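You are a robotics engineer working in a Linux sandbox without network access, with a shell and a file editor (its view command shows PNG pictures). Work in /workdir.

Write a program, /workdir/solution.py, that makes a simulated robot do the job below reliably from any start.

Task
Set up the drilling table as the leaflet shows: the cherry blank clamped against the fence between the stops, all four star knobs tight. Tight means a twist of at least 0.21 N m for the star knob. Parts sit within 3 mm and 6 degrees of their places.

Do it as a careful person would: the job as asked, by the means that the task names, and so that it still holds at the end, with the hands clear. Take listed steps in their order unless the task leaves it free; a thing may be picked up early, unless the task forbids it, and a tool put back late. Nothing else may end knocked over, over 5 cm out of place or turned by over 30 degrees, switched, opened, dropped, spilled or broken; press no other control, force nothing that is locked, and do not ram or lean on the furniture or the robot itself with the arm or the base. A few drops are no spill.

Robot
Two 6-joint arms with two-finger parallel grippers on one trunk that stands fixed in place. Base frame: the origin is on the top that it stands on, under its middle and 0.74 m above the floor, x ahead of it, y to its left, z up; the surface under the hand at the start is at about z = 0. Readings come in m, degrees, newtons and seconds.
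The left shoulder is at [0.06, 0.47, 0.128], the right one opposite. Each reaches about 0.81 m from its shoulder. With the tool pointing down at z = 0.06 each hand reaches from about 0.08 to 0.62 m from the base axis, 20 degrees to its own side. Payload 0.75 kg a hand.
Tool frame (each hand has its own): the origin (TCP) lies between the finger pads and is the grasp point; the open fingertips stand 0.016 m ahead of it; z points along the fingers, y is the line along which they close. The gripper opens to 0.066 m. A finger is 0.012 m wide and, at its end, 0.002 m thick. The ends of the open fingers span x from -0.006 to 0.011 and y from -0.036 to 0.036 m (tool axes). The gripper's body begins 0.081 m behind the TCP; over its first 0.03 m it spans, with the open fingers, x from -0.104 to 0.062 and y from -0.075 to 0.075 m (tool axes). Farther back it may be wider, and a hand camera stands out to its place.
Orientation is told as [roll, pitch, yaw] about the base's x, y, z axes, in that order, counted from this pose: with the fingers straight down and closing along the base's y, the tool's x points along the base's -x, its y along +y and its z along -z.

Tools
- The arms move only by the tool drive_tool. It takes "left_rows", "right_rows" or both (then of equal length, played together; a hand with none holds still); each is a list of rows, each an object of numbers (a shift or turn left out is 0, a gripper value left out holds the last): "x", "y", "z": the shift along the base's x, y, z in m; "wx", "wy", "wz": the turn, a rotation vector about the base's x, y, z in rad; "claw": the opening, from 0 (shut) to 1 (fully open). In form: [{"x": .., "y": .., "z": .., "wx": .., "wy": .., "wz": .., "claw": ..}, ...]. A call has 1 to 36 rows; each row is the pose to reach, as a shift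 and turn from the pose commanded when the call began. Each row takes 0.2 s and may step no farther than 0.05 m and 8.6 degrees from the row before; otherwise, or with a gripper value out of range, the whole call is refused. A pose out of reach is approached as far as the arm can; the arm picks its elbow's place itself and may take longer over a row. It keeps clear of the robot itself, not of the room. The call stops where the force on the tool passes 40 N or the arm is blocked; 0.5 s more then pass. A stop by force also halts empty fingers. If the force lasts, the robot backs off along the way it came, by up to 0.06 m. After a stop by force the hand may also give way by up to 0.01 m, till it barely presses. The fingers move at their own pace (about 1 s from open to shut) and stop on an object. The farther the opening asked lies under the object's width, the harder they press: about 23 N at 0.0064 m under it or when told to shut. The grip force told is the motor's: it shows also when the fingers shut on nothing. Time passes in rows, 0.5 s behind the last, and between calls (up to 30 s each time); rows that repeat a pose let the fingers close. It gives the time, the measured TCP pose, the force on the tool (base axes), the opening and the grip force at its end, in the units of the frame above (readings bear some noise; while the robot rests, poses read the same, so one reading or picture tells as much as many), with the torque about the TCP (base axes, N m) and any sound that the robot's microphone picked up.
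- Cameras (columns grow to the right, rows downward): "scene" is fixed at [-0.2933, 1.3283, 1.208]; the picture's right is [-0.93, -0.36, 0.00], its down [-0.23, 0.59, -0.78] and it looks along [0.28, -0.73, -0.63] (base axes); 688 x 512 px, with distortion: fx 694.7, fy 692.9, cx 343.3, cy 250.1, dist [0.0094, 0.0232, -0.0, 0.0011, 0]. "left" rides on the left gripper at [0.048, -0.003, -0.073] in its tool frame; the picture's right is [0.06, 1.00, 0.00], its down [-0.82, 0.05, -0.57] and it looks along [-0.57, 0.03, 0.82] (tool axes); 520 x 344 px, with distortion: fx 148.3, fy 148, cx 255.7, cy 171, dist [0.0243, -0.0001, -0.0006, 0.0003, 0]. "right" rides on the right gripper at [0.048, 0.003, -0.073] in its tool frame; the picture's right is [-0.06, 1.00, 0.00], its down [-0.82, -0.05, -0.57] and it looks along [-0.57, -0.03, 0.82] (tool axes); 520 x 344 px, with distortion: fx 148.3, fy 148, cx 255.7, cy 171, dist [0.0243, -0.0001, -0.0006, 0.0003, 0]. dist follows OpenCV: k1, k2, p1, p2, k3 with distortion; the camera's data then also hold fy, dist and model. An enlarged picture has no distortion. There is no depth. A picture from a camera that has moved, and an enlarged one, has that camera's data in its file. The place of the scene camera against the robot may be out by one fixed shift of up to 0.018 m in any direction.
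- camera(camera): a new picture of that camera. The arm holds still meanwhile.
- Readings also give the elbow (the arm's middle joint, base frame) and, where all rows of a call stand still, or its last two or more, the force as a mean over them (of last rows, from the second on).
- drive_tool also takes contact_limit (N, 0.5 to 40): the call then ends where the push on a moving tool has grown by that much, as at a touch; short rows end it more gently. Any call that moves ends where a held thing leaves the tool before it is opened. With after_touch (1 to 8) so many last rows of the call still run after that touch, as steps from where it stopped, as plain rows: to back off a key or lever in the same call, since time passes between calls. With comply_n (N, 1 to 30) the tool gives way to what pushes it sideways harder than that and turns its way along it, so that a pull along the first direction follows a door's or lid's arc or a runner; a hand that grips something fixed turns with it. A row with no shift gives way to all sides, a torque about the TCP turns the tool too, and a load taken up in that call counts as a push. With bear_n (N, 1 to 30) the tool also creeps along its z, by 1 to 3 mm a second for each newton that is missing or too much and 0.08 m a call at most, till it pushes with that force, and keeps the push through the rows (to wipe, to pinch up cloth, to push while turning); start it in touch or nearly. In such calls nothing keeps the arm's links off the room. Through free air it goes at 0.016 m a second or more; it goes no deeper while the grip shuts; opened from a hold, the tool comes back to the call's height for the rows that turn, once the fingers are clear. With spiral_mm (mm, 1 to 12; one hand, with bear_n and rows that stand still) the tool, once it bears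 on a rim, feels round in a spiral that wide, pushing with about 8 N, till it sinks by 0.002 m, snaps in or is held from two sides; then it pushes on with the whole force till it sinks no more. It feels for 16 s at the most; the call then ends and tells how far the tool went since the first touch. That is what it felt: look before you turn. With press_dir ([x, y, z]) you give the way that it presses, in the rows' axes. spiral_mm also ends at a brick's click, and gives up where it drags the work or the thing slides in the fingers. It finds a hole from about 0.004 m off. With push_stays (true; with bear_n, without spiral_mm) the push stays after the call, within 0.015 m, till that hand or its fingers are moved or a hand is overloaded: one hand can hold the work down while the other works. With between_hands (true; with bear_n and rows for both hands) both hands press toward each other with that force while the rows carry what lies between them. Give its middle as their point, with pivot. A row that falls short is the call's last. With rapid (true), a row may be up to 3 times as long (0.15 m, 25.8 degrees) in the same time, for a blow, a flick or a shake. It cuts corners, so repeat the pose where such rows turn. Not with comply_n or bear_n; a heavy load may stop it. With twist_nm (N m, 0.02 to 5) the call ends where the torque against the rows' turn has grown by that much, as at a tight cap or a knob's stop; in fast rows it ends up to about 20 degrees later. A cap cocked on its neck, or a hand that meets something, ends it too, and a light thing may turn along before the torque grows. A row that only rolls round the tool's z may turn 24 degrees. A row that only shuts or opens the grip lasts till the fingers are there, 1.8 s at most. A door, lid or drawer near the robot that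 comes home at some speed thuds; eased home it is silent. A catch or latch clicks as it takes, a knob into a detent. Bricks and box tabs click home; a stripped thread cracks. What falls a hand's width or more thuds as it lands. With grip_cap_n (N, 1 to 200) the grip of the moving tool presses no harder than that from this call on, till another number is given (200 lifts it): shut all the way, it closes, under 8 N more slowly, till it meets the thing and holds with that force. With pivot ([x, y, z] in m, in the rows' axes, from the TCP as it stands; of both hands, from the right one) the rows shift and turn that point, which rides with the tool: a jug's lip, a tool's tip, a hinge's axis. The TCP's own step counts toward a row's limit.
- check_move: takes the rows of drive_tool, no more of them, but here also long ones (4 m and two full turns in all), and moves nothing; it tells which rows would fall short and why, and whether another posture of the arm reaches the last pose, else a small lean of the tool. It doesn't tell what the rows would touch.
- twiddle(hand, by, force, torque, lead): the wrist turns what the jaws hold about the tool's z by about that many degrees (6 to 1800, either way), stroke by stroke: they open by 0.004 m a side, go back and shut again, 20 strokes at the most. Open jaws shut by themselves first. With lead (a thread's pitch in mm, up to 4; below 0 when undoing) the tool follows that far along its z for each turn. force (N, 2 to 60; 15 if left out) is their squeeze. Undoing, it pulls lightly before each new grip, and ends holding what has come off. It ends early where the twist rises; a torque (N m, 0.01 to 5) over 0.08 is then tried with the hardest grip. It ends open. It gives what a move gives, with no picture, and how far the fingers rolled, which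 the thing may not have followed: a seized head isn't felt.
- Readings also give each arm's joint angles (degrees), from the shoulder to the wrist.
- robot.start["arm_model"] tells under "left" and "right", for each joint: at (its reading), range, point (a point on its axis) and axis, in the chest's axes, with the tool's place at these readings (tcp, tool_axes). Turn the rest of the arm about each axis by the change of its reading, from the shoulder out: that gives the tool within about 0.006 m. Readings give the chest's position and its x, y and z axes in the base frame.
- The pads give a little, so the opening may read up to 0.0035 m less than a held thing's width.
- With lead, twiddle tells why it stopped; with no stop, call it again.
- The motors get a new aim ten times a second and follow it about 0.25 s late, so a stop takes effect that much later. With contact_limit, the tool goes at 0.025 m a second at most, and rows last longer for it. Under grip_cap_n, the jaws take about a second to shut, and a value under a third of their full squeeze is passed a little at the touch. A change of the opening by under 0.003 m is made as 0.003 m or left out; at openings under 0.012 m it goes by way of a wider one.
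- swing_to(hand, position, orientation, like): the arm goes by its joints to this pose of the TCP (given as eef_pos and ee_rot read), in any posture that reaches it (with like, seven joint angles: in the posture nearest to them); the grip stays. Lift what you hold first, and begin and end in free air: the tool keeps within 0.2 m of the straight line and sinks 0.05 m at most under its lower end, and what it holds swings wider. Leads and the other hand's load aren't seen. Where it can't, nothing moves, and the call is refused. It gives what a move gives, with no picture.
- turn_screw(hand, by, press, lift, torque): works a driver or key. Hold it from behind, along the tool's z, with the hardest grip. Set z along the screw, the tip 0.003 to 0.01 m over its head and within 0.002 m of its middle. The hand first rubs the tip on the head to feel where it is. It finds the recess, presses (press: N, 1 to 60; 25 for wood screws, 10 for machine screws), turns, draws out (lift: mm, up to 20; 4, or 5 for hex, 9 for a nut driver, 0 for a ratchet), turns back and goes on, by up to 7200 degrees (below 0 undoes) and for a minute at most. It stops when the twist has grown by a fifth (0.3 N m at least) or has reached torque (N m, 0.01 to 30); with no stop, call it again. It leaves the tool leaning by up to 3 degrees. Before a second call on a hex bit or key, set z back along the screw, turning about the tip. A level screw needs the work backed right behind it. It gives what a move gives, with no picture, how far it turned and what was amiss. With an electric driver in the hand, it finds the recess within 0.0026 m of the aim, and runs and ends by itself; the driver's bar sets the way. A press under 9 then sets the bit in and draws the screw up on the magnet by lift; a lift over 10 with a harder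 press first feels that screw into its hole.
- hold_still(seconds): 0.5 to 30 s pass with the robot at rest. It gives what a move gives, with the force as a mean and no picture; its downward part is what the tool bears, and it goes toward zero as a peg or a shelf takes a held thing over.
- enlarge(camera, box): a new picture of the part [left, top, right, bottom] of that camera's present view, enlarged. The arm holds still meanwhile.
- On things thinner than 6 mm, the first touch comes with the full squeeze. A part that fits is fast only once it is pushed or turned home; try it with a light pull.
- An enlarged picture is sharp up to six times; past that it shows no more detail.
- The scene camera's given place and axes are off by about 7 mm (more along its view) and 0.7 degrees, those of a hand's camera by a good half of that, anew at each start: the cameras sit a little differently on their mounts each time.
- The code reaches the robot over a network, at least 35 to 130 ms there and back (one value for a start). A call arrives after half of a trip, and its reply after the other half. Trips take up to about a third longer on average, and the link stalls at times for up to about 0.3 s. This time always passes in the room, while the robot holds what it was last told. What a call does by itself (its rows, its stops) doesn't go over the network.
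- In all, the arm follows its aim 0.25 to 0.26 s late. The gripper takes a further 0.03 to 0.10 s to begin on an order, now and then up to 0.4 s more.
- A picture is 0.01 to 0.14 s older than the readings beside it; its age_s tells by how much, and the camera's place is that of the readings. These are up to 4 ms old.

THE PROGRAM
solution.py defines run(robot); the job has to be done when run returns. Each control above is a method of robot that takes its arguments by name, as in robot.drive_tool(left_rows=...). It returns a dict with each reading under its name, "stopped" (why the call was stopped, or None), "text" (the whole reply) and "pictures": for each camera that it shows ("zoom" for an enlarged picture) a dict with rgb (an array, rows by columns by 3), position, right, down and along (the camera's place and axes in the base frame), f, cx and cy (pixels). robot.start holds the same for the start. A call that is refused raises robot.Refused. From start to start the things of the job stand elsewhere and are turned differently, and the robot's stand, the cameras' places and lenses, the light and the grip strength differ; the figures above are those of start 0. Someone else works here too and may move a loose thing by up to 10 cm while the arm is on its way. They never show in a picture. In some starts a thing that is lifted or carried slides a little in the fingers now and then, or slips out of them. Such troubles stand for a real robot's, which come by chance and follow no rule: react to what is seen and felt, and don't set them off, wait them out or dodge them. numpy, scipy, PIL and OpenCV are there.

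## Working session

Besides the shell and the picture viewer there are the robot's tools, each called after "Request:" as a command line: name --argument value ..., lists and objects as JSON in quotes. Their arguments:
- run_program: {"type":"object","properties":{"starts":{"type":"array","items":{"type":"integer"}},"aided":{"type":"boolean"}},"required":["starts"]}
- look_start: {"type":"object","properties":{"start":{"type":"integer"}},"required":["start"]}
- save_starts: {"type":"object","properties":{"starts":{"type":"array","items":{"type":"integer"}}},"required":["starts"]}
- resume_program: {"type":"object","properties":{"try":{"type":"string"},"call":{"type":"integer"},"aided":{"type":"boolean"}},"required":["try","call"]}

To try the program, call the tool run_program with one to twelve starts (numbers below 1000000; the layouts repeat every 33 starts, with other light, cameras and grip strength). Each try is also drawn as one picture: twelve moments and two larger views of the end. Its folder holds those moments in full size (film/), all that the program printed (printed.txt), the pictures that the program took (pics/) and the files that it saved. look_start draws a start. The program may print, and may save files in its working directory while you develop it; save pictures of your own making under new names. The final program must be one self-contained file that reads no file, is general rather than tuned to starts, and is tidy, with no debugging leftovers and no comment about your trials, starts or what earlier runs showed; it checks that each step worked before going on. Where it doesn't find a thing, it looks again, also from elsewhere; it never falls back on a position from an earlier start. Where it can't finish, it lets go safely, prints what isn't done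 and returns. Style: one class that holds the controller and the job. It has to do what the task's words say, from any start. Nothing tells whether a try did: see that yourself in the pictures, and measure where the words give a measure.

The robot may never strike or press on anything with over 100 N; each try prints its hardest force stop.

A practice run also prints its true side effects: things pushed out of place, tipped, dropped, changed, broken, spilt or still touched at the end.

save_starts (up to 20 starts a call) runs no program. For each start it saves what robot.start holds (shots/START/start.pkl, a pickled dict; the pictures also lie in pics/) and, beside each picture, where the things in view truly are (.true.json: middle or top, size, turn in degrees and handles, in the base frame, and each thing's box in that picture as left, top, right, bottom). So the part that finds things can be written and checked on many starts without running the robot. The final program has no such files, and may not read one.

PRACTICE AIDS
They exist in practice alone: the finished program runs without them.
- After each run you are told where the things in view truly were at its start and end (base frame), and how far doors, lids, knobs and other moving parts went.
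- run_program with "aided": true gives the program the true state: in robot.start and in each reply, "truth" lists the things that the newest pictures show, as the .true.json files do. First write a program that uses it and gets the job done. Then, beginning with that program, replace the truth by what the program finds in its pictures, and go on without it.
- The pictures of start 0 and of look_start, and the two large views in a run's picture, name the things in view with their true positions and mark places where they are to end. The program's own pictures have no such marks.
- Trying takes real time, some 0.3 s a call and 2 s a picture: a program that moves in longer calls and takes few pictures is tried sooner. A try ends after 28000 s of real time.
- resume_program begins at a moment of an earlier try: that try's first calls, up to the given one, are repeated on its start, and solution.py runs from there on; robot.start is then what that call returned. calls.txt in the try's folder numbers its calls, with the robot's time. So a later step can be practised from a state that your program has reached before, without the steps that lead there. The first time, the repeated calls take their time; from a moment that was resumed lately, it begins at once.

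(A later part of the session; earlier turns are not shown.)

```bash
cd /workdir && cat src/30_arm.py src/40_job.py
```

```text
# ---------------------------------------------------------------- the arms

MOVING = [0, 1, 3, 4, 5, 6]     # the third of the seven listed joints is fixed
HAND_LENGTH, LONGEST = 0.2, 0.599
FULL_OPENING = 0.066
KNOB_OPENING = 0.05
PITCH, THREAD = 1.25 * MM, 7 * MM     # the studs' pitch, and how far a knob travels on its thread
TIGHT = 0.3                           # N m, with a margin over the 0.21 that is asked for
SAFE_HEIGHT = 0.112             # above the highest thing on the table
PAD = np.array([2.7, 0.0, 16.0]) * MM     # the middle of the fingertips, in the tool's frame


def read_pose(readings, hand):
    pose = shift(*readings[hand + "_eef_pos"])
    pose[:3, :3] = Rotation.from_euler("xyz", readings[hand + "_ee_rot"], degrees=True).as_matrix()
    return pose @ DOWN


def camera_pose(picture):
    pose = shift(*picture["position"])
    pose[:3, :3] = Rotation.from_matrix(np.c_[picture["right"], picture["down"], picture["along"]]).as_matrix()
    return pose


def make_arm(start, hand):
    """An arm's geometry and state.

    errors holds the offsets of its joints, of its camera and of its base, which calibration finds;
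    command holds the joint angles that it was last told, as far as its moves have shown them.
    """
    model, chest = start["arm_model"][hand], np.array(start["chest position"])
    tool = shift(*(model["tcp"] + chest))
    tool[:3, :3] = Rotation.from_matrix(np.transpose(model["tool_axes"])).as_matrix()
    points, zero = np.array(model["point"])[MOVING] + chest, np.radians(model["at"])[MOVING]
    doubt = block_diag(doubt_of(1.5 * DEG / MM, (4, 3, 2)), doubt_of(0.5, 0.3), doubt_of((25, 25, 4), (0.5, 0.5, 4)))
    return Record(name=hand, side=np.sign(points[1, 1]), shoulder=points[1], points=points, zero=zero, tool=tool,
                  axes=unit(np.array(model["axis"])[MOVING]), limits=np.radians(model["range"])[MOVING],
                  mount=inverse(read_pose(start, hand)) @ camera_pose(start["pictures"][hand]),
                  errors=np.zeros(18), doubt=doubt, trim=np.zeros(6), balance=np.ones(3),
                  joints=zero, command=zero, moves=0, opening=FULL_OPENING, held=None, grip=None)


def forward(arm, joints):
    """The tool's pose as it reads at these joint angles, and its rates of shift and turn with each."""
    pose, axes, points = np.eye(4), [], []
    for axis, point, angle in zip(arm.axes, arm.points, joints - arm.zero):
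        axes.append(pose[:3, :3] @ axis)
        points.append(carry(pose, point))
        pose = pose @ turn(axis, angle, point)
    pose = pose @ arm.tool
    return pose, np.hstack([np.cross(axes, pose[:3, 3] - points), axes]).T


def backward(arm, pose, joints=None):
    """The joint angles at which the tool reads this pose, or None."""
    wrist = carry(pose, -HAND_LENGTH * Z) - arm.shoulder
    if joints is None:
        joints, now = arm.zero.copy(), arm.points[4] - arm.shoulder
        joints[0] += arm.axes[0, 2] * wrap(np.arctan2(wrist[1], wrist[0]) - np.arctan2(now[1], now[0]))
        joints[5] += np.sign(arm.axes[5, 2]) * heading(pose @ inverse(forward(arm, joints)[0]))
        joints[5] = wrap(joints[5])
    for _ in range(20):
        reached, rates = forward(arm, joints)
        miss = gap(reached, pose)
        if norm(miss) < 3e-5:
            return joints
        step = np.linalg.solve(rates.T @ rates + 1e-7 * np.eye(6), rates.T @ miss)
        joints = joints + step / max(1.0, np.abs(step).max() / 0.5)
        joints[2] = max(joints[2], 13 * DEG)
    return None


def true_pose(arm, joints):
    """Where the tool truly is at these joint angles, as far as calibration knows."""
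    return moved(from_vector(arm.errors[12:]) @ forward(arm, joints + arm.errors[:6])[0], arm.trim)


def joints_for(arm, pose, near=None):
    """The joint angles that truly put the tool at this pose, or None."""
    pose = inverse(from_vector(arm.errors[12:])) @ moved(pose, -arm.trim)
    if norm(carry(pose, -HAND_LENGTH * Z) - arm.shoulder) > LONGEST + 5 * MM:
        return None
    joints = backward(arm, pose, None if near is None else near + arm.errors[:6])
    return None if joints is None else joints - arm.errors[:6]


def error_rates(arm):
    """How the tool's pose, as its camera sees it, changes with the arm's errors (in the tool's axes)."""
    pose, rates = forward(arm, arm.joints + arm.errors[:6])
    lever = np.block([[np.eye(3), np.cross(np.eye(3), pose[:3, 3]).T], [np.zeros((3, 3)), np.eye(3)]])
    axes = block_diag(pose[:3, :3].T, pose[:3, :3].T)
    return np.hstack([axes @ rates, np.eye(6), axes @ lever])


def play(arm, joints):
    """The middle and the half width of the slack within which friction holds each joint behind its command."""
    axis, outward = arm.axes[1], np.cross(arm.axes[1], Z)
    upper = turn(axis, joints[1] - arm.zero[1], arm.shoulder)
    elbow = carry(upper, arm.points[2])
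    wrist = carry(upper @ turn(axis, joints[2] - arm.zero[2], arm.points[2]), arm.points[4])
    hand = forward(arm, np.r_[arm.zero[0], joints[1:]])[0][:3, 2] * HAND_LENGTH
    upper_arm, forearm, hand = np.array([elbow - arm.shoulder, wrist - elbow, hand]) @ outward
    load = (arm.held.model.mass if arm.held else 0) * np.array([0, upper_arm + forearm + hand, forearm + hand, 0, hand, 0])
    sag = np.array([0, 3.2 * upper_arm + 2.7 * forearm + 0.6 * hand, 1.45 * forearm + 0.6 * hand, 0, 1.3 * hand, 0])
    half = np.array([0.14, 0.35 + 1.67 * abs(upper_arm + forearm), 0.39, 0.10, 0.14, 0.16])
    return -(sag + 2.4 * load) * DEG, (half + np.abs(load) * (0, 1.7, 0.7, 0, 0.5, 0)) * DEG


def stretch(arm, pose):
    """How far the wrist lies from the shoulder at this pose of the tool."""
    return norm(carry(inverse(from_vector(arm.errors[12:])) @ pose, -HAND_LENGTH * Z) - arm.shoulder)


def hand_points(opening, grip=None, model=None):
    """Points all over the gripper, and over what it holds, in the tool's frame."""
    points = [(x, y, z) for x in np.linspace(-104, 62, 7) for y in np.linspace(-75, 75, 6) for z in (-81, -130)]
    for up in (0, 5, 11, 18, 26, 36, 46, 58, 75):
        for x in np.linspace(-2.2 - 0.355 * up, 7.7 + 0.2 * up, 3 + up // 15):
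            for y in (0.1 * up, 2.1 + 0.44 * up):
                points += [(x, side * (opening / MM / 2 + y), 16.1 - up) for side in (-1, 1)]
    points = np.array(points) * MM
    return np.vstack([points, carry(grip, model.points[::12])]) if model else points


def aloft(arm, pose, points, retreat=0.0):
    """The pose, raised till these points clear all low things, and drawn back into the arm's reach."""
    pose = raised(pose, max(SAFE_HEIGHT - carry(pose, points)[:, 2].min(), 0))
    outward = (carry(pose, -HAND_LENGTH * Z) - arm.shoulder) * (1, 1, 0)
    pose = shift(*-unit(outward) * np.clip(norm(outward) - 0.3, 0, retreat)) @ pose
    while stretch(arm, pose) > LONGEST - 6 * MM:
        pose = shift(*-unit(outward) * 2 * MM) @ pose
    return pose


def grips(model):
    """The ways to hold a part: the tool's pose in the part's frame, and the width between the fingers."""
    for yaw, width, x, tip in model.grips:
        depth = (model.top - tip) / 2 * MM
        for tilt in np.arange(-48, 49, 6) * DEG:
            tool = tool_pose((x * MM, 0, tip * MM + depth), yaw * DEG, tilt) @ shift(*(depth * Z - PAD))
            yield Record(tool=tool, width=width * MM, opening=min((width + (18 if model is KNOB else 14)) * MM, FULL_OPENING))


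def alike(model, pose):
    """The poses in which a part looks just the same."""
    return [pose @ turn(Z, 2 * np.pi * step / model.symmetry) for step in range(model.symmetry)]


def withdrawn(pose, distance):
    """The tool moved up by this much, along the faces that it grips."""
    return shift(*unit(Z - pose[2, 1] * pose[:3, 1]) * distance) @ pose


def effort(arm, pose, rise, points, others):
    """How awkward it is to have the tool at this pose, and so much above it; infinite where it cannot be."""
    slant, far = np.arccos(np.clip(-pose[2, 2], -1, 1)), max(stretch(arm, pose), stretch(arm, withdrawn(pose, rise)))
    if slant > 55 * DEG or far > LONGEST - 6 * MM:
        return np.inf
    points = carry(pose, points)
    room = min(clearance(points, others), points[:, 2].min() + 2 * MM)
    joints = joints_for(arm, pose) if room > -3 * MM else None
    if joints is None:
        return np.inf
    spare = np.min([joints - arm.limits[:, 0], arm.limits[:, 1] - joints])
    if spare < 4 * DEG:
        return np.inf
    return (slant / (10 * DEG) + abs(joints[5]) / (120 * DEG) + max(1 - spare / (20 * DEG), 0)
            + (max(far - 0.55, 0) / 0.025) ** 2 + (max(6 * MM - room, 0) / (2.5 * MM)) ** 2)


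# ---------------------------------------------------------------- the job

class Unfinished(Exception):
    """A step of the leaflet could not be done."""


def make_seat(model, pose, entry=0.0):
    """Where a part belongs, and how many millimetres above that its fit begins."""
    return Record(model=model, poses=alike(model, pose), entry=entry * MM)


def sits(part, seat):
    misses = [gap(pose, part.pose) for pose in seat.poses]
    miss = min(misses, key=lambda each: norm(each[3:]))
    return norm(miss[:2]) < 2.5 * MM and abs(miss[2]) < 3.2 * MM and norm(miss[3:]) < (10 if part.model is KNOB else 5) * DEG


class DrillingTableJob:
    """Drives both arms, keeps track of the parts and works through the leaflet."""

    def __init__(self, robot):
        self.robot = robot
        self.readings = robot.start
        self.arms = [make_arm(robot.start, hand) for hand in ("left", "right")]
        self.table = None
        self.leaflet, self.parts = [], []
        self.busy = self.arms[1]
        for arm in self.arms:
            self.update(arm)
            arm.command = arm.joints + play(arm, arm.joints)[0]

    # ------------------------------------------------------------ moving

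    def update(self, arm):
        rough = np.radians(self.readings[arm.name + "_joint angles"])[MOVING]
        exact = backward(arm, read_pose(self.readings, arm.name), rough)
        arm.joints = rough if exact is None else exact
        arm.opening = self.readings[arm.name + "_grip_width"]

    def pose(self, arm):
        return true_pose(arm, arm.joints)

    def send(self, arm, aims, opening=None, **options):
        """Commands these joint angles, each in as few rows as may be; tells whether they all ran."""
        commands = [arm.command]
        for aim in aims:
            step = gap(forward(arm, commands[-1])[0], forward(arm, aim)[0])
            count = int(max(norm(step[:3]) / 0.035, norm(step[3:]) / (8 * DEG))) + 1
            commands += list(np.linspace(commands[-1], aim, count + 1)[1:])
        claw = {} if opening is None else {"claw": float(np.clip(opening / FULL_OPENING, 0, 1))}
        for first in range(1, len(commands), 36):
            start, chunk = forward(arm, arm.command)[0], commands[first:first + 36]
            steps = [gap(start, forward(arm, command)[0]).tolist() for command in chunk]
            rows = [dict(zip(("x", "y", "z", "wx", "wy", "wz"), step), **claw) for step in steps]
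            self.readings = self.robot.drive_tool(**{arm.name + "_rows": rows}, **options)
            arm.command = chunk[-1]
            for each in self.arms:
                self.update(each)
            if self.readings["stopped"] or any("out of reach" in key for key in self.readings):
                middle, half = play(arm, arm.joints)
                arm.command, arm.moves = arm.joints + np.clip(0, middle - half, middle + half), 0
                return False
        return True

    def drive(self, arm, path, touching=False, **options):
        """Leads the joints through a list of angles, each commanded ahead by what its friction holds back.

        The move ends with the commands in the middle of the slack, where the arm rests without creeping.
        """
        aims, anchor, ways = [], arm.joints, np.zeros(6)
        for joints in path:
            middle, half = play(arm, joints)
            moving = np.abs(joints - anchor) > 0.04 * DEG
            ways, anchor = np.where(moving, np.sign(joints - anchor), ways), np.where(moving, joints, anchor)
            if not aims:     # a stop by torque takes its axis from the first row, so that one has to be a plain turn
                aims.append(arm.command + (joints - arm.joints) / 2 if "twist_nm" in options
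                            else arm.joints + middle + 0.8 * ways * half)
            aims.append(joints + middle + ways * half)
        if not self.send(arm, aims + aims[-1:] * 4 + [path[-1] + middle], **options):
            return False
        if not touching:
            arm.moves += 1
            arm.command = arm.command + max(1 / arm.moves, 0.35) * (arm.joints - path[-1])
        return True

    def follow(self, arm, poses, **options):
        """Moves the tool through poses that lie close together."""
        path = [arm.joints]
        for pose in poses:
            path.append(joints_for(arm, pose, path[-1]))
            if path[-1] is None:
                return False
        return self.drive(arm, path[1:], **options)

    def straight(self, arm, goal, stride=0.012, **options):
        return self.follow(arm, line(self.pose(arm), goal, stride), **options)

    def settle(self, arm, goal, tolerance, **options):
        """Moves straight to the goal, and again while the tool ends beside it."""
        for _ in range(4):
            if not self.straight(arm, goal, **options) or norm(gap(self.pose(arm), goal)[:3] * (1, 1, 0.3)) < tolerance:
                return

    def route(self, arm, goal, retreat):
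        """Joint angles that lead up, across above all low things, drawn back by retreat, and down to the goal."""
        points = hand_points(arm.opening, arm.grip, arm.held and arm.held.model)
        ends = [joints_for(arm, aloft(arm, pose, points, retreat)) for pose in (self.pose(arm), goal)]
        if ends[0] is None or ends[1] is None:
            return None
        poses = [true_pose(arm, joints) for joints in ends]
        count = int(max(norm(gap(*poses)[:3]) / 0.025, np.abs(ends[1] - ends[0]).max() / (5 * DEG))) + 2
        across = [aloft(arm, true_pose(arm, joints), points) for joints in np.linspace(*ends, count)]
        path = [arm.joints]
        for pose in line(self.pose(arm), poses[0], 0.025) + across[1:] + line(poses[1], goal, 0.025):
            path.append(joints_for(arm, pose, path[-1]))
            if path[-1] is None:
                return None
        tall = [(STAND, np.eye(4))] + self.leaflet
        room = [clearance(carry(true_pose(arm, joints), points), tall) for joints in path]
        return path[1:] if min(room) > min(20 * MM, room[0] - 3 * MM, room[-1] - 3 * MM) else None

    def travel(self, arm, goal, **options):
        """Goes to a pose through free air, once the other arm is out of the way."""
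        if self.busy not in (None, arm):
            self.park(self.busy)
        self.busy = arm
        arm.trim = np.zeros(6)
        for retreat in np.arange(0, 0.25, 0.04):
            path = self.route(arm, goal, retreat)
            if path:
                return self.drive(arm, path, **options)
        return False

    def park(self, arm):
        self.travel(arm, tool_pose((0.27, 0.44 * arm.side, 0.24), 0.0))
        self.busy = None

    def claw(self, arm, opening):
        """Eases whatever push the hand has, and then moves the fingers."""
        middle, half = play(arm, arm.joints)
        if np.any(np.abs(arm.command - arm.joints - middle) > 0.5 * half + 0.2 * DEG):
            self.send(arm, [arm.joints + middle])
        self.send(arm, [arm.command], opening)

    # ------------------------------------------------------------ looking

    def eye(self, arm):
        return self.pose(arm) @ from_vector(arm.errors[6:12]) @ arm.mount

    def picture(self, arm):
        view = make_view(self.robot.camera(camera=arm.name)["pictures"][arm.name], self.eye(arm), arm.balance)
        view.masks = self.masks(arm)
        return view

    def close_up(self, arm, view, points):
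        """An enlarged view of these points."""
        pixels = np.clip(project(view, points)[0], 0, view.size)
        half = view.size * np.clip(np.max(np.ptp(pixels, axis=0) / view.size) * 0.62, 0.18, 0.4)
        middle = np.clip((pixels.min(0) + pixels.max(0)) / 2, half, view.size - half)
        reply = self.robot.enlarge(camera=arm.name, box=[int(side) for side in np.r_[middle - half, middle + half]])
        close = make_view(reply["pictures"]["zoom"], view.pose, arm.balance)
        close.masks = view.masks
        return close

    def masks(self, arm):
        return [(finger_model(arm.opening, 1.5), self.pose(arm)), (STAND, np.eye(4))]

    def things(self, without=None):
        """All that is known to stand on the bench or to be held."""
        for arm in self.arms:
            if arm.held:
                arm.held.pose = self.pose(arm) @ arm.grip
        bodies = [(part.model, part.pose) for part in self.parts if part is not without]
        return bodies + self.leaflet + ([] if without is TABLE else [(TABLE, self.table)])

    # ------------------------------------------------------------ calibrating

    def find_fingers(self, arm):
        """Learns where the camera sits from where it sees the fingers."""
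        tool, fingers = self.pose(arm), finger_model(arm.opening)
        wide = self.picture(arm)
        wide.masks = []
        views = [wide, self.close_up(arm, wide, carry(tool, fingers.points))]
        fit = match(views, [(fingers, tool)], tool, doubt_of(4.5, 0.3), enough=1.0)
        if fit.share > 0.6:
            arm.mount = inverse(tool) @ inverse(fit.move) @ tool @ arm.mount
        return fit.share > 0.6

    def whiten(self, arm, view):
        """Learns the camera's colour cast from the grey bench."""
        hide(view, view.masks)
        colours, shown = seen_from_above(view, GROUND)
        colours = colours[shown > 0]
        tints = tint(colours)
        counts, reds, greens = np.histogram2d(*tints.T, bins=41, range=[(-0.3, 0.3)] * 2,
                                              weights=colours.mean(1) < np.percentile(colours.mean(1), 70))
        red, green = np.unravel_index(cv2.GaussianBlur(counts, (0, 0), 1.5).argmax(), counts.shape)
        bench = np.median(colours[np.linalg.norm(tints - (reds[red], greens[green]), axis=1) < 0.05], 0)
        arm.balance = arm.balance * bench.mean() / bench

    def learn(self, arm, fit):
        """Corrects the arm's errors by a fit of the table, and trims away what they leave unexplained."""
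        before = true_pose(arm, arm.joints) @ from_vector(arm.errors[6:12])
        seen = inverse(fit.move) @ before
        arm.trim = np.zeros(6)
        noise = fit.doubt + doubt_of(0.5, 0.12)
        start = arm.errors
        for _ in range(3):
            rates = error_rates(arm)
            miss = to_vector(inverse(self.pose(arm) @ from_vector(arm.errors[6:12])) @ seen) + rates @ (arm.errors - start)
            gain = arm.doubt @ rates.T @ np.linalg.inv(rates @ arm.doubt @ rates.T + noise)
            arm.errors = start + gain @ miss
        arm.doubt = arm.doubt - gain @ rates @ arm.doubt
        arm.doubt = (arm.doubt + arm.doubt.T) / 2
        arm.trim = gap(self.pose(arm), seen @ inverse(from_vector(arm.errors[6:12])))

    def sight_table(self, arm, views):
        """Places the hand, and with it the views, by the table's edges; tells whether that worked."""
        arm.doubt[12:, 12:] += doubt_of((0.3, 0.3, 0), (0, 0, 0.03))     # the table may slide a little
        rates = error_rates(arm)
        for doubt in (doubt_of(1.2, 0.3), doubt_of(6, 1.5)):
            fit = match(views, [(TABLE, self.table)], self.pose(arm), 4 * rates @ arm.doubt @ rates.T + doubt, self.things(TABLE))
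            if fit.share > 0.6 and fit.count >= 60:
                break
        else:
            return False
        self.learn(arm, fit)
        for view in views:
            view.pose, view.masks = self.eye(arm), self.masks(arm)
        return True

    def find_table(self, arm):
        """The arm's first sight of the table, which may be anywhere ahead of the robot."""
        for x, y in ((0.33, 0.06), (0.25, 0.02), (0.38, 0.16), (0.25, 0.2)):
            if not self.travel(arm, tool_pose((x, y * arm.side, 0.23), 0.0, 10 * DEG)):
                continue
            self.whiten(arm, self.picture(arm))
            view = self.picture(arm)
            hide(view, view.masks)
            fits = [(match([view], [(TABLE, pose)], raised(pose, TOP * MM), doubt_of(10, (4, 4, 3)), enough=1.0), pose)
                    for _, spotted in spot([view], TABLE, GROUND, [], 2) for pose in ways_to_lie(TABLE, spotted)]
            fit, pose = max(fits, key=lambda pair: pair[0].share, default=(None, None))
            if fit and fit.share > 0.65:
                if self.table is None:
                    self.table = pose
                move = fit.move @ pose @ inverse(self.table)
                self.learn(arm, Record(move=move, doubt=doubt_of(1, 0.3)))
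                return True
        return False

    def calibrate(self, arm):
        """Looks at the table from all round, so that the arm's errors can be told apart."""
        outward = self.table[:2, 3] - arm.shoulder[:2]
        bearing = np.arctan2(outward[1], outward[0])
        views = []
        for back, aside, height, yaw, tilt, roll in ((0.14, 0.0, 0.17, 0, 0, 0), (0.11, 0.07, 0.16, -70, 0, 10),
                                                     (0.12, 0.02, 0.15, -130, -12, 0), (0.20, 0.0, 0.14, 0, 28, -12),
                                                     (0.11, -0.07, 0.16, 70, 0, -10), (0.12, -0.02, 0.15, 130, -12, 0),
                                                     (0.08, 0.0, 0.14, 0, 15, 12)):
            place = carry(flat(*arm.shoulder[:2], bearing), (min(norm(outward) - back, 0.5), aside, height))
            if self.travel(arm, tool_pose(place, bearing + yaw * DEG, tilt * DEG) @ turn(X, roll * DEG)):
                view = self.picture(arm)
                if self.sight_table(arm, [view]):
                    views.append(view)
        if views and not self.leaflet:
            self.find_leaflet(views)
        if arm is self.arms[0]:
            drift = flat(*arm.errors[12:14], arm.errors[17])
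            self.table = inverse(drift) @ self.table
            self.leaflet = [(model, inverse(drift) @ pose) for model, pose in self.leaflet]
            arm.errors[12:] = to_vector(inverse(drift) @ from_vector(arm.errors[12:]))
        return len(views) >= 3

    # ------------------------------------------------------------ finding the parts

    def find_leaflet(self, views):
        """The leaflet's easel stands somewhere behind the table, where the hands have to keep clear of it."""
        views = sorted(views, key=lambda view: -view.pose[0, 2])[:4]
        fits = []
        for y in np.arange(-0.16, 0.17, 0.08):
            pose = self.table @ shift(0.17, y)
            fits.append(match(views, [(LEAFLET, pose)], pose, doubt_of((30, 35, 1), (0.3, 0.3, 8)), self.things(), 1.0))
            fits[-1].pose = fits[-1].move @ pose
        fit = max(fits, key=lambda each: each.share * min(each.count, 150))
        if fit.share > 0.6:
            self.leaflet = [(LEAFLET, fit.pose)]

    def survey_views(self, arm):
        """Pictures of the arm's side of the bench, from above."""
        views = []
        for bearing, reach, tilt in ((5, 0.27, -28), (60, 0.27, -28), (110, 0.27, -28), (78, 0.40, -15), (40, 0.40, -15),
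                                     (5, 0.40, -15), (15, 0.51, 0), (48, 0.51, 0), (76, 0.51, 0)):
            bearing *= -arm.side * DEG
            for nearer in (0.0, 0.05, 0.1):
                place = carry(flat(*arm.shoulder[:2], bearing), (reach - nearer, 0, 0.2))
                pose = tool_pose(place, bearing, tilt * DEG + nearer * 3)
                if clearance(carry(pose, hand_points(FULL_OPENING)), self.leaflet) > 25 * MM:
                    if self.travel(arm, pose, opening=FULL_OPENING):
                        views.append(self.picture(arm))
                    break
        return views

    def take_stock(self, views):
        """Finds anew all parts that are not fitted yet."""
        self.parts = [part for part in self.parts if part.fitted]
        ground = GROUND.copy()
        ground[np.all(np.abs(carry(inverse(self.table), GROUND)[..., :2]) < TABLE.corners.max(0)[:2], -1), 2] = TOP * MM
        for view in views:
            hide(view, view.masks + self.things())
        for model, number in KIT:
            missing = number - sum(part.model is model for part in self.parts)
            found = []
            for score, pose in spot(views, model, ground, self.things() + [(STAND, np.eye(4))], missing + 4) if missing else ():
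                fits = [identify([view], model, pose, doubt_of((4, 4, 2), (1, 1, 5)), self.things())
                        for view in best_views(views, model, pose)[:2]]
                fit = max(fits, key=lambda each: each.share * (each.count > 12))
                if fit.share > 0.6:
                    found.append((fit.share + score / 2, fit.pose))
            for _, pose in sorted(found, key=lambda pair: -pair[0]):
                if missing and stands_free(model, pose, self.things()):
                    self.parts.append(Record(model=model, pose=pose, fitted=model is RACK))
                    missing -= 1
                    for view in views:
                        hide(view, [(model, pose)])

    def survey(self):
        arms = sorted(self.arms, key=lambda arm: arm is not self.busy)
        self.take_stock([view for arm in arms for view in self.survey_views(arm)])
```

```bash
cd /workdir && cat src/50_pick.py src/60_knob.py
```

```text
    # ------------------------------------------------------------ choosing grips

    def options(self, model, poses, rise, without=None):
        """For each arm and grip, the least effort with which it holds the part at one of these poses."""
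        others, found = self.things(without) + [(STAND, np.eye(4))], {}
        for number, grip in enumerate(grips(model)):
            points = hand_points(grip.opening)
            for arm in self.arms:
                cost, pose = min(((effort(arm, pose @ grip.tool, rise, points, others), pose) for pose in poses),
                                 key=lambda pair: pair[0])
                if cost < np.inf:
                    found[arm.name, number] = Record(cost=cost, arm=arm, grip=grip, tool=pose @ grip.tool)
        return found

    def resting_places(self, model):
        """Free places within the reach of both arms, where a part can wait for a new grip."""
        places = [self.table @ flat(x * MM, y * MM, yaw * DEG, z * MM) @ shift(*-model.middle * (1, 1, 0))
                  for x, y, z in ((-65, 0, TOP), (-165, 0, 0), (-165, 90, 0), (-165, -90, 0))
                  for yaw in range(0, 360 // model.symmetry, 30)]
        others = self.things() + [(STAND, np.eye(4))]
        return [pose for pose in places if clearance(carry(raised(pose, 20 * MM), model.points), others) > 12 * MM
                and clearance(carry(raised(pose, 5 * MM), model.points), others) > 4 * MM]

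    def plan(self, seat, parts):
        """The easiest way to get one of these parts to the seat, if need be by way of a resting place."""
        model = seat.model
        ends = self.options(model, seat.poses, seat.entry + 6 * MM)
        starts = [(part, self.options(model, alike(model, part.pose), 45 * MM, part)) for part in parts]

        def best(ends, extra, via):
            return [Record(cost=start.cost + ends[key].cost + extra, part=part, take=start, via=via)
                    for part, options in starts for key, start in options.items() if key in ends]

        plans = best(ends, 0.0, None)
        if min((plan.cost for plan in plans), default=np.inf) > 14:
            for pose in self.resting_places(model):
                rests = self.options(model, alike(model, pose), 45 * MM)
                onward = min((rests[key].cost + ends[key].cost for key in rests if key in ends), default=np.inf)
                plans += best(rests, onward + 5, pose)
        return min((plan for plan in plans if plan.cost < np.inf), key=lambda plan: plan.cost, default=None)

    # ------------------------------------------------------------ picking up

    def views_of(self, arm, model, pose):
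        """A wide and a close view of a part; where the table is near, it places the hand first."""
        wide = self.picture(arm)
        views = [wide, self.close_up(arm, wide, carry(pose, model.corners))]
        if np.all(np.abs(carry(inverse(self.table), pose[:3, 3])[:2]) < TABLE.corners.max(0)[:2]):
            self.sight_table(arm, views)
        return views

    def examine(self, arm, part):
        """Measures a loose part from close by; tells whether it is there."""
        fit = identify(self.views_of(arm, part.model, part.pose), part.model, part.pose,
                       doubt_of((4, 4, 2), (1.5, 1.5, 4)), self.things(part))
        if fit.share > 0.45:
            part.pose = fit.pose
        return fit.share > 0.45

    def check_grip(self, arm, views=None):
        """Measures how the part lies in the fingers; tells whether it is still there."""
        part, tool = arm.held, self.pose(arm)
        if abs(arm.opening - arm.width) > 7 * MM:
            return False
        views = views or self.views_of(arm, part.model, tool @ arm.grip)
        tool = self.pose(arm)
        fit = match(views, [(part.model, tool @ arm.grip)], tool @ shift(*PAD) @ shift(z=-6 * MM),
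                    doubt_of((3, 1, 3), (1.5, 6, 2)), self.things(part), 0.65)
        if fit.share > 0.35:
            arm.grip = inverse(tool) @ fit.move @ tool @ arm.grip
        return fit.share > 0.35

    def pick(self, plan):
        """Goes to the part, looks at it again and lifts it; tells whether the hand holds it."""
        part, arm, grip = plan.part, plan.take.arm, plan.take.grip
        lift = 22 * MM + part.model.top * MM - carry(grip.tool, PAD)[2]
        if not self.travel(arm, withdrawn(plan.take.tool, lift), opening=grip.opening):
            return False
        if not self.examine(arm, part):
            self.survey()
            return False
        tool = min((pose @ grip.tool for pose in alike(part.model, part.pose)),
                   key=lambda pose: norm(gap(pose, plan.take.tool)[3:]))
        change = gap(plan.take.tool, tool)
        if norm(change[:3]) > 12 * MM or norm(change[3:]) > 12 * DEG:
            return False
        self.settle(arm, withdrawn(tool, lift - 14 * MM), 1.5 * MM)
        self.straight(arm, tool, 6 * MM)
        if norm(gap(self.pose(arm), tool)[:3]) > 2.5 * MM:
            self.straight(arm, tool, touching=True)
        if norm(gap(self.pose(arm), tool)[:3]) < 6 * MM:
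            self.claw(arm, 0.0)
            arm.held, arm.width, arm.grip = part, grip.width, inverse(grip.tool)
            if abs(arm.opening - grip.width) < 7 * MM:
                self.straight(arm, withdrawn(tool, 35 * MM))
                if self.check_grip(arm):
                    return True
                if abs(arm.opening - grip.width) < 7 * MM:
                    self.straight(arm, tool)
            arm.held = None
            self.claw(arm, grip.opening)
        self.straight(arm, withdrawn(tool, lift))
        return False

    # ------------------------------------------------------------ putting down

    def held_pose(self, arm):
        return self.pose(arm) @ arm.grip

    def approach(self, arm, seat):
        """Carries the held part to just above the seat, by sight; gives the pose that it is to sink to."""
        points, others = hand_points(arm.width + 10 * MM), self.things(arm.held)
        goal = min(seat.poses, key=lambda pose: effort(arm, pose @ inverse(arm.grip), seat.entry + 6 * MM, points, others))
        if not self.travel(arm, raised(goal, seat.entry + 9 * MM) @ inverse(arm.grip)):
            return None
        for _ in range(2):
            if not self.check_grip(arm):
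                return None
            self.settle(arm, raised(goal, seat.entry + 4 * MM) @ inverse(arm.grip), 0.9 * MM)
        return goal

    def height(self, arm, goal):
        return gap(goal, self.held_pose(arm))[2]

    def lower(self, arm, goal, level):
        """Lowers the held part, in steps too short to press hard, to this height; tells whether it got there."""
        left, stalls = self.height(arm, goal), 0
        while left > level + 0.5 * MM and stalls < (1 if left < level + 2.5 * MM else 2):
            step = 4.5 * MM if level else np.clip(left - 10 * MM, 4.5 * MM, 10 * MM)
            aim = raised(goal, max(left - step, level - 3 * MM))
            if not self.straight(arm, aim @ inverse(arm.grip), step / 2, touching=True):
                return False
            before, left = left, self.height(arm, goal)
            stalls = stalls + 1 if before - left < 1.2 * MM else 0
        return left < level + 2.5 * MM

    def feel(self, arm, goal, size):
        """Slides the held part round a spiral while it rests lightly, so that it drops into its fit."""
        centre, twist = raised(goal, self.height(arm, goal) - 2 * MM), min(size / arm.held.model.radius, 3 * DEG)
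        poses = []
        for angle in np.linspace(0, 6 * np.pi, 29):
            swell = min(angle / (3 * np.pi), 1, 6 - angle / np.pi)
            poses.append(centre @ flat(*swell * np.array([size * np.cos(angle), size * np.sin(angle), twist * np.sin(1.6 * angle)])))
        self.follow(arm, [pose @ inverse(arm.grip) for pose in poses], touching=True)

    def sink(self, arm, seat, goal):
        """Brings the held part through the mouth of its seat and home; tells whether it is seen to sit there."""
        for attempt in range(7):
            aim = goal @ flat(*0.6 * MM * np.sqrt(attempt) * np.array([np.cos(2.4 * attempt), np.sin(2.4 * attempt)]))
            for level in [seat.entry - 5 * MM] * int(10 * MM < seat.entry < self.height(arm, goal) + 5 * MM) + [0]:
                if not self.lower(arm, aim, level):
                    self.feel(arm, aim, (2.0 + 0.3 * attempt) * MM)
                    self.lower(arm, aim, level)
                if not self.check_grip(arm):
                    return False
                tilt = lean(inverse(goal) @ self.held_pose(arm))
                if self.height(arm, goal) > level + 3 * MM or tilt > 4 * DEG:
                    break
            else:
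                return True
            clear = min(self.height(arm, goal) + 4 * MM + tilt * arm.held.model.radius, seat.entry + 6 * MM)
            self.straight(arm, raised(self.pose(arm), max(clear - self.height(arm, goal), 3 * MM)), touching=True)
            self.settle(arm, raised(aim, clear) @ inverse(arm.grip), 1.2 * MM, touching=clear < seat.entry + 3 * MM)
        return False

    def let_go(self, arm):
        """Opens the fingers and draws them off the part."""
        part, tool = arm.held, self.pose(arm)
        part.pose, arm.held = tool @ arm.grip, None
        self.claw(arm, arm.width + (16 if part.model is KNOB else 9) * MM)
        self.straight(arm, withdrawn(tool, 22 * MM + part.pose[2, 3] + part.model.top * MM - carry(tool, PAD)[2]))

    def place(self, arm, seat):
        """Sets the held part into the seat and lets go; tells whether it is then seen there."""
        part, goal = arm.held, self.approach(arm, seat)
        if goal is None or not self.sink(arm, seat, goal):
            return False
        self.let_go(arm)
        return self.examine(arm, part) and sits(part, seat)

    def install(self, seat):
        """Fits one of the loose parts into the seat; gives that part."""
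        for _ in range(8):
            plan = self.plan(seat, [part for part in self.parts if part.model is seat.model and not part.fitted])
            if plan is None:
                self.survey()
                continue
            part, arm, source = plan.part, plan.take.arm, plan.part.pose
            if not self.pick(plan):
                continue
            if self.place(arm, seat if plan.via is None else make_seat(seat.model, plan.via)):
                if plan.via is None:
                    part.fitted = True
                    return part
            elif arm.held:
                if abs(arm.opening - arm.width) < 7 * MM:
                    self.place(arm, make_seat(seat.model, source))
                if arm.held:
                    arm.held = None
                    self.claw(arm, FULL_OPENING)
                    self.survey()
        raise Unfinished(f"the {seat.model.name} is not in its place")

    # ------------------------------------------------------------ tightening

    def choose_stroke(self, knob, seat):
        """The arm, its pose at the knob, and how far it can swing round the knob to either side."""
        others, points, strokes = self.things(knob) + [(STAND, np.eye(4))], hand_points(KNOB_OPENING), []
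        middle = carry(seat, 15 * MM * Z)
        for arm in self.arms:
            bearing = np.arctan2(*(middle - arm.shoulder)[1::-1])
            for tilt in np.array([0, 12, 18, 24, 30, 36, 42]) * DEG:
                tool, worst = tool_pose(middle, bearing, tilt) @ shift(z=-8 * MM), 0.0
                for swing in np.arange(0, 61 if tilt else 121, 15):
                    worst = max(worst, *(effort(arm, turn(Z, side * swing * DEG, middle) @ tool, 4 * MM, points, others)
                                         for side in (-1, 1)))
                    if swing and swing % 30 == 0 and worst < np.inf:
                        strokes.append(Record(cost=worst + 180 / swing, arm=arm, tool=tool, swing=swing * DEG))
        return min(strokes, key=lambda stroke: stroke.cost, default=None)

    def twist(self, arm, axis, angle, stride, torque):
        """Turns the gripped knob clockwise about an axis in the tool's frame, till it resists with this torque."""
        tool = self.pose(arm)
        poses = [raised(turn(Z, -step, carry(tool, axis)), -PITCH * step / (2 * np.pi)) @ tool
                 for step in np.linspace(0, angle, int(angle / stride) + 2)[1:]]
        return self.follow(arm, poses, touching=True, twist_nm=torque)

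    def screw(self, knob, seat):
        """Turns a knob down its stud, stroke by stroke, and tightens it; tells whether it is down and tight."""
        stroke = self.choose_stroke(knob, seat)
        if stroke is None or not self.travel(stroke.arm, withdrawn(stroke.tool, 40 * MM), opening=KNOB_OPENING):
            return False
        arm, middle, notch = stroke.arm, seat[:3, 3], 2 * np.pi / KNOB.symmetry
        if not self.examine(arm, knob):
            return False
        self.settle(arm, withdrawn(stroke.tool, 25 * MM), 1.2 * MM)
        self.straight(arm, stroke.tool, 6 * MM)
        axis = carry(inverse(stroke.tool), middle)
        phase, seated, tight = heading(knob.pose @ inverse(stroke.tool @ DOWN)) + notch / 2, False, False
        for _ in range(60):
            reach = min(stroke.swing + 10 * DEG, notch / 2 + 10 * DEG if seated else np.inf)
            now, start = heading(self.pose(arm) @ inverse(stroke.tool)), reach - (reach - phase) % notch
            tools = [turn(Z, angle, middle) @ stroke.tool for angle in np.linspace(now, start, int(abs(start - now) / (7.5 * DEG)) + 2)]
            self.follow(arm, tools[1:])
            if norm(gap(self.pose(arm), tools[-1])[:3] * (1, 1, 0.4)) > 1.6 * MM:
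                self.settle(arm, tools[-1], 1.4 * MM)
            self.claw(arm, 0.0)
            width = arm.opening
            if not 26 * MM < width < 41 * MM:
                break
            if seated:
                tight = not self.twist(arm, axis, 22 * DEG, 1.2 * DEG, TIGHT) or arm.opening > width + 0.8 * MM
                seated = False
            else:
                seated = not self.twist(arm, axis, start + stroke.swing, 6 * DEG, TIGHT / 2)
            phase, held = heading(self.pose(arm) @ inverse(stroke.tool)), arm.opening > 26 * MM
            self.claw(arm, KNOB_OPENING)
            if tight or not held:
                break
        self.straight(arm, withdrawn(self.pose(arm), 35 * MM), opening=KNOB_OPENING)
        return self.examine(arm, knob) and tight and held and gap(seat, knob.pose)[2] < 3.5 * MM

    def fit_knob(self, x, y, z):
        seat = self.table @ shift(x * MM, y * MM, z * MM)
        start = make_seat(KNOB, raised(seat, THREAD), 6.3)
        start.poses = [start.poses[0] @ turn(Z, angle * DEG) for angle in range(0, 360, 15)]
        knob = self.install(start)
        if not any(self.screw(knob, seat) for _ in range(3)):
            raise Unfinished("a star knob is not tight")

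    # ------------------------------------------------------------ sliding the blank home

    def push(self, part, start, distance, opening):
        """Pushes a part with the fingertips along the x axis of start, which lies on its side; gives the arm."""
        others, points, ways = self.things(part) + [(STAND, np.eye(4))], hand_points(opening), []
        for arm in self.arms:
            for yaw, tilt in [(0, tilt) for tilt in range(0, 49, 6)] + [(180, -tilt) for tilt in range(0, 49, 6)]:
                tool = tool_pose((0, 0, 7 * MM), yaw * DEG, tilt * DEG) @ shift(*-PAD)
                edge = carry(tool, finger_model(opening).points)
                tool = start @ shift(-edge[edge[:, 2] < part.model.top * MM, 0].max()) @ tool
                poses = [shift(*start[:3, 0] * step) @ tool for step in (-7 * MM, distance)]
                ways.append((max(effort(arm, pose, 25 * MM, points, others) for pose in poses), arm, tool))
        cost, arm, tool = min(ways, key=lambda way: way[0])
        way = start[:3, 0]
        behind = shift(*-way * 7 * MM) @ tool
        if cost == np.inf or not self.travel(arm, raised(behind, 30 * MM), opening=opening):
            raise Unfinished(f"the {part.model.name} is out of reach")
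        self.sight_table(arm, [self.picture(arm)])
        self.settle(arm, raised(behind, 18 * MM), 1.5 * MM)
        self.straight(arm, behind, 6 * MM)
        done = -7 * MM
        while done < distance - 0.5 * MM:
            before = done
            self.straight(arm, shift(*way * min(done + 4 * MM, distance + 1 * MM)) @ tool, 2 * MM, touching=True)
            done = gap(tool, self.pose(arm))[:3] @ way
            if done - before < 0.8 * MM:
                break
        back = shift(*-way * 6 * MM) @ self.pose(arm)
        self.follow(arm, line(self.pose(arm), back, 3 * MM) + line(back, raised(back, 40 * MM), 10 * MM))
        part.pose = shift(*way * max(done, 0)) @ part.pose
        return arm

    def fit_blank(self, fence, stops):
        """Sets the blank down ahead of the stops, where the fingers have room, and slides it against the fence."""
        half_x, half_y = BLANK.corners.max(0)[:2]
        home = fence @ shift(-20 * MM - half_x, np.mean([carry(inverse(fence), stop.pose[:3, 3])[1] for stop in stops]))
        blank = self.install(make_seat(BLANK, home @ shift(-27 * MM)))
        for _ in range(4):
            miss = gap(np.eye(4), inverse(home) @ blank.pose)
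            arm = self.push(blank, home @ shift(miss[0] - half_x), 3 * MM - miss[0], FULL_OPENING)
            for pose in (blank.pose, *(blank.pose @ turn(Z, yaw * DEG) for yaw in (-4, 4))):
                blank.pose = pose
                if self.examine(arm, blank):
                    break
            miss = inverse(home) @ blank.pose
            skew = wrap(heading(miss), np.pi)
            if miss[0, 3] - abs(skew) * half_y > -2 * MM:
                return
            if abs(skew) > 1.2 * DEG:     # a corner has caught on a stop
                side = np.sign(skew)
                end = home @ flat(*miss[:2, 3], skew) @ flat(-4 * MM, side * half_y, -side * np.pi / 2)
                arm = self.push(blank, end, max(side * miss[1, 3], 0) + 1.5 * MM, 0.0)
                self.examine(arm, blank)
        raise Unfinished("the blank does not lie against the fence")

    # ------------------------------------------------------------ the leaflet's steps

    def seat(self, model, x, y, z, entry):
        return make_seat(model, self.table @ shift(x * MM, y * MM, z * MM), entry)

    def level(self, part):
        """A part's pose, flat on the table and turned like it."""
        local = inverse(self.table) @ part.pose
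        return self.table @ flat(*local[:2, 3], wrap(heading(local), np.pi), TOP * MM)

    def prepare(self):
        for arm in self.arms:
            if not (self.find_fingers(arm) and self.find_table(arm) and self.calibrate(arm)):
                raise Unfinished("the drilling table was not found")
        self.survey()

    def assemble(self):
        self.install(self.seat(INSERT, 20, 0, TOP - 18, 18))
        fence = self.install(self.seat(FENCE, REAR, 0, TOP, REAR_TIP - TOP))
        for y in both(TRACK):
            self.fit_knob(REAR, y, TOP + FENCE.top)
        self.examine(self.busy, fence)
        stops = [self.install(make_seat(STOP, self.level(fence) @ shift(y=y * MM), FENCE.top)) for y in both(PIN)]
        self.fit_blank(self.level(fence), stops)
        for y in both(TRACK):
            self.install(self.seat(RISER, FRONT, y, TOP - 5, FRONT_TIP - TOP + 5))
        for y in both(TRACK):
            self.install(self.seat(CLAMP, FRONT, y, TOP + BLANK.top, FRONT_TIP - TOP - BLANK.top))
        for y in both(TRACK):
            self.fit_knob(FRONT, y, TOP + BLANK.top + CLAMP.top)
        self.park(self.busy)
```

```bash
cd /workdir && ls runs | tail -20; cat dev/x8.py dev/harness.py dev/trace.py dev/sum.sh dev/tr.sh dev/st.py dev/resume.py dev/ed.py; ls dev
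```

```text
013_start7
014_start0
015_start1
016_start1
017_start1
018_start0
018_start1
018_start5
019_start1
020_start1
021_start1
022_start1
023_start1
024_start1
025_start0
025_start1
025_start12
025_start3
025_start5
025_start7
def experiment(robot):
    job=DrillingTableJob(robot); instrument(job,robot)
    job.prepare(); job.assemble()


# ---- development harness
import pickle, time, traceback, io, base64, zlib
def _models(): return {k:v for k,v in globals().items() if isinstance(v,Record) and hasattr(v,'solids')}
def snap(job):
    ids={id(v):k for k,v in dict(_models(),Record=Record).items()}; f=io.BytesIO(); p=pickle.Pickler(f); p.persistent_id=lambda o:ids.get(id(o))
    p.dump({k:v for k,v in vars(job).items() if k not in ('robot','readings','quiet') and not callable(v)}); return f.getvalue()
def restore(robot):
    job=object.__new__(DrillingTableJob); u=pickle.Unpickler(io.BytesIO(zlib.decompress(base64.b64decode(STATE)))); u.persistent_load=dict(_models(),Record=Record).get
    vars(job).update(u.load()); job.robot=robot; job.readings=robot.start; return job
class Spy:
    def __init__(s, robot):
        s.robot=robot; s.Refused=robot.Refused; s.start=robot.start; s.log=[('start',{},s.strip(robot.start))]; s.job=None; s.snaps={}
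    def strip(s,r):
        r=dict(r); r['pictures']={k:{a:b for a,b in v.items() if a!='rgb'} for k,v in r.get('pictures',{}).items()}; return r
    def __getattr__(s,name):
        f=getattr(s.robot,name)
        def g(**k):
            if s.job: s.snaps[len(s.log)-1]=snap(s.job)
            try: r=f(**k)
            except s.Refused as e:
                s.log.append((name,k,{'refused':str(e)})); raise
            s.log.append((name,k,s.strip(r))); return r
        return g
    def save(s):
        if s.job: s.snaps[len(s.log)-1]=snap(s.job)
        pickle.dump(s.log,open('log.pkl','wb')); open('snaps.z','wb').write(zlib.compress(pickle.dumps(s.snaps)))
def run(robot):
    spy=Spy(robot); t=time.process_time()
    try: experiment(spy)
    except Exception as e: print(type(e).__name__,e) if isinstance(e,Unfinished) else traceback.print_exc()
    finally: spy.save(); print('cpu %.0f calls %d'%(time.process_time()-t,len(spy.log)))
OUT=open('trace.txt','w')
def T(*a): print(*a,file=OUT,flush=True)
def v6(g): return ' '.join('%.1f'%x for x in np.asarray(g)/np.r_[[MM]*3,[DEG]*3])
def instrument(job,spy):
    spy.job=job
    g=globals(); m0=g['match']; depth=[0]
    def match(views,bodies,frame,doubt,others=(),*a,**k):
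        f=m0(views,bodies,frame,doubt,others,*a,**k)
        if not getattr(job,'quiet',0): T(' '*depth[0]+'m',len(spy.log)-1,getattr(bodies[0][0],'name','fingers'),'%.2f'%f.share,f.count,v6(to_vector(inverse(frame)@f.move@frame)))
        return f
    g['match']=match; i0=g['identify']; last=[None]
    def identify(*a,**k): last[0]=i0(*a,**k); return last[0]
    g['identify']=identify
    def wrap_(name,quiet=False,post=None):
        if not hasattr(job,name): return
        f=getattr(job,name)
        def w(*a,**k):
            n=len(spy.log); job.quiet=getattr(job,'quiet',0)+quiet; depth[0]+=1
            try: r=f(*a,**k)
            finally: job.quiet-=quiet; depth[0]-=1
            if not job.quiet: T(' '*depth[0]+name,'%d-%d'%(n,len(spy.log)-1),post(r,*a,**k) if post else r if isinstance(r,(bool,np.bool_,type(None))) else '..')
            return r
        setattr(job,name,w)
    s0=job.send
    def send(arm,*a,**k):
        r=s0(arm,*a,**k); R=job.readings
        if R['stopped'] or R.get('heard') or not r: T(' '*depth[0]+'EVENT',len(spy.log)-1,arm.name,R['stopped'],R.get('heard'),[k for k in R if 'reach' in k],'held',arm.held and arm.held.model.name,v6(to_vector(job.pose(arm)))[:20])
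        return r
    job.send=send
    def tb(p): return v6(to_vector(inverse(job.table)@p))
    def mv(r,arm,goal,*a,**k):
        R=job.readings; goal=goal[-1] if isinstance(goal,list) else goal
        return '%s %s z%.1f err %s F %s'%(r,arm.name[0],goal[2,3]/MM,v6(gap(goal,job.pose(arm))),np.round(R[arm.name+'_force']).astype(int).tolist())
    def pl(r,seat,*a):
        if r is None: return 'none'
        t=r.take.tool
        return '%s cost %.1f %s at %s slant %.0f via %s'%(seat.model.name,r.cost,r.take.arm.name,(t[:3,3]/MM).round().tolist(),np.degrees(np.arccos(-t[2,2]*0.999999)),None if r.via is None else (r.via[:3,3]/MM).round().tolist())
    for n in ('find_fingers','find_table','calibrate','park'): wrap_(n,True)
    wrap_('survey',True,lambda r,*a,**k:[p.model.name.split()[-1] for p in job.parts if not p.fitted])
    wrap_('examine',True,lambda r,arm,p,*a,**k:'%s %s %.2f %s'%(r,p.model.name,last[0].share,tb(p.pose)))
    wrap_('follow',post=mv); wrap_('travel',post=mv); wrap_('plan',post=pl)
    wrap_('claw',post=lambda r,arm,o:'%.1f -> %.1f %s N'%(o/MM,arm.opening/MM,job.readings[arm.name+'_finger_force']))
    wrap_('check_grip',post=lambda r,arm,*a,**k:'%s %s'%(r,tb(job.held_pose(arm))))
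    wrap_('lower',post=lambda r,arm,goal,level:'%s level %.1f miss %s'%(r,level/MM,v6(gap(goal,job.held_pose(arm)))))
    wrap_('twist',post=lambda r,arm,axis,angle,stride,tq:'%s %.0f by %.1f tq %.2f now %.1f M %s op %.1f'%(r,angle/DEG,stride/DEG,tq,heading(job.pose(arm)@DOWN)/DEG,job.readings[arm.name+'_moment'],arm.opening/MM))
    wrap_('choose_stroke',post=lambda r,*a:r and '%s cost %.1f swing %.0f slant %.0f'%(r.arm.name,r.cost,r.swing/DEG,np.degrees(np.arccos(-r.tool[2,2]*0.999999))))
    wrap_('install',post=lambda r,seat:'INSTALLED %s %s'%(r.model.name,tb(r.pose)))
    for n in ('pick','approach','sink','feel','let_go','place','screw','push','fit_blank','verify'): wrap_(n)
#!/bin/sh
for d in "$@"; do echo "== $d"; grep -a -E "EVENT|survey|plan .*(none|via \[)|(pick|sink|place|screw|examine|check_grip|approach) [0-9-]+ (False|None)|feel|travel [0-9-]+ False|drilling table 0\.[0-5]|push|restore|right_up" /workdir/runs/$d/trace.txt | sed -e 's/stopped in row [0-9]* ([a-z]* hand): //; s/; the commanded pose is now the measured one//; s/^ *//' | cut -c1-165; done
#!/bin/sh
# tr.sh RUN lo hi : trace lines between calls
awk -v lo=$2 -v hi=$3 '{n=$2+0; if (n>=lo && n<=hi) print}' /workdir/runs/$1/trace.txt | sed -e 's/stopped in row [0-9]* ([a-z]* hand): //; s/; the commanded pose is now the measured one//; s/^ *//' | cut -c1-130 | grep -a -v -E "${4:-^$}"
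import sys,glob,pickle,os,zlib,base64
os.chdir('/tmp')
ns={'__name__':'x'}; exec(compile(''.join(open(f).read() for f in sorted(glob.glob('/workdir/src/*.py'))+['/workdir/dev/harness.py','/workdir/dev/trace.py']),'src','exec'),ns); globals().update({k:v for k,v in ns.items() if k!='__name__'})
np.set_printoptions(linewidth=200,suppress=True,precision=2)
def state(run,call):
    d='/workdir/runs/'+run; s=pickle.loads(zlib.decompress(open(d+'/snaps.z','rb').read()))[call]
    ns['STATE']=base64.b64encode(zlib.compress(s)); log=pickle.load(open(d+'/log.pkl','rb'))
    return restore(Record(start=log[call][2]))
import sys,os,pickle,zlib,base64
d='/workdir/runs/'+sys.argv[1]
s=pickle.loads(zlib.decompress(open(d+'/snaps.z','rb').read()))[int(sys.argv[2])]
open('/workdir/dev/state.py','w').write('STATE=%r\n'%base64.b64encode(zlib.compress(s)))
def sub(path, old, new, count=1):
    path='/workdir/src/'+path; s=open(path).read()
    assert old in s, (path, old[:60])
    open(path,'w').write(s.replace(old,new,count))
def between(path, a, b, new):
    path='/workdir/src/'+path; s=open(path).read(); i=s.index(a); j=s.index(b,i) if b else len(s)
    open(path,'w').write(s[:i]+new+s[j:])
a1.py
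a2.py
base.py
c1.pkl
c1.py
c2.py
c3.py
c4.py
c5.pkl
c5.py
c6.py
c7.py
cov.py
e1.py
e2.py
e3.py
e4.py
e5.py
e6.py
ed.py
f1.py
f2.py
fake.py
geo.py
harness.py
k1.py
k10.py
k11.py
k12.py
k13.py
k14.py
k15.py
k2.py
k3.py
k4.py
k5.py
k6.py
k7.py
k8.py
k9.py
kin.py
lib.py
mont.py
new.py
old_head.py
old_vision.py
plot.py
replay.py
resume.py
s1.py
s2.py
s3.pkl
s3.py
s4.py
s5.py
s6.py
s7.py
s8.py
s9.py
st.py
state.py
sum.sh
t1.py
tr.sh
trace.py
u.py
x1.py
x2.py
x3.py
x4.py
x5.py
x6.py
x7.py
x8.py
x9.py
```

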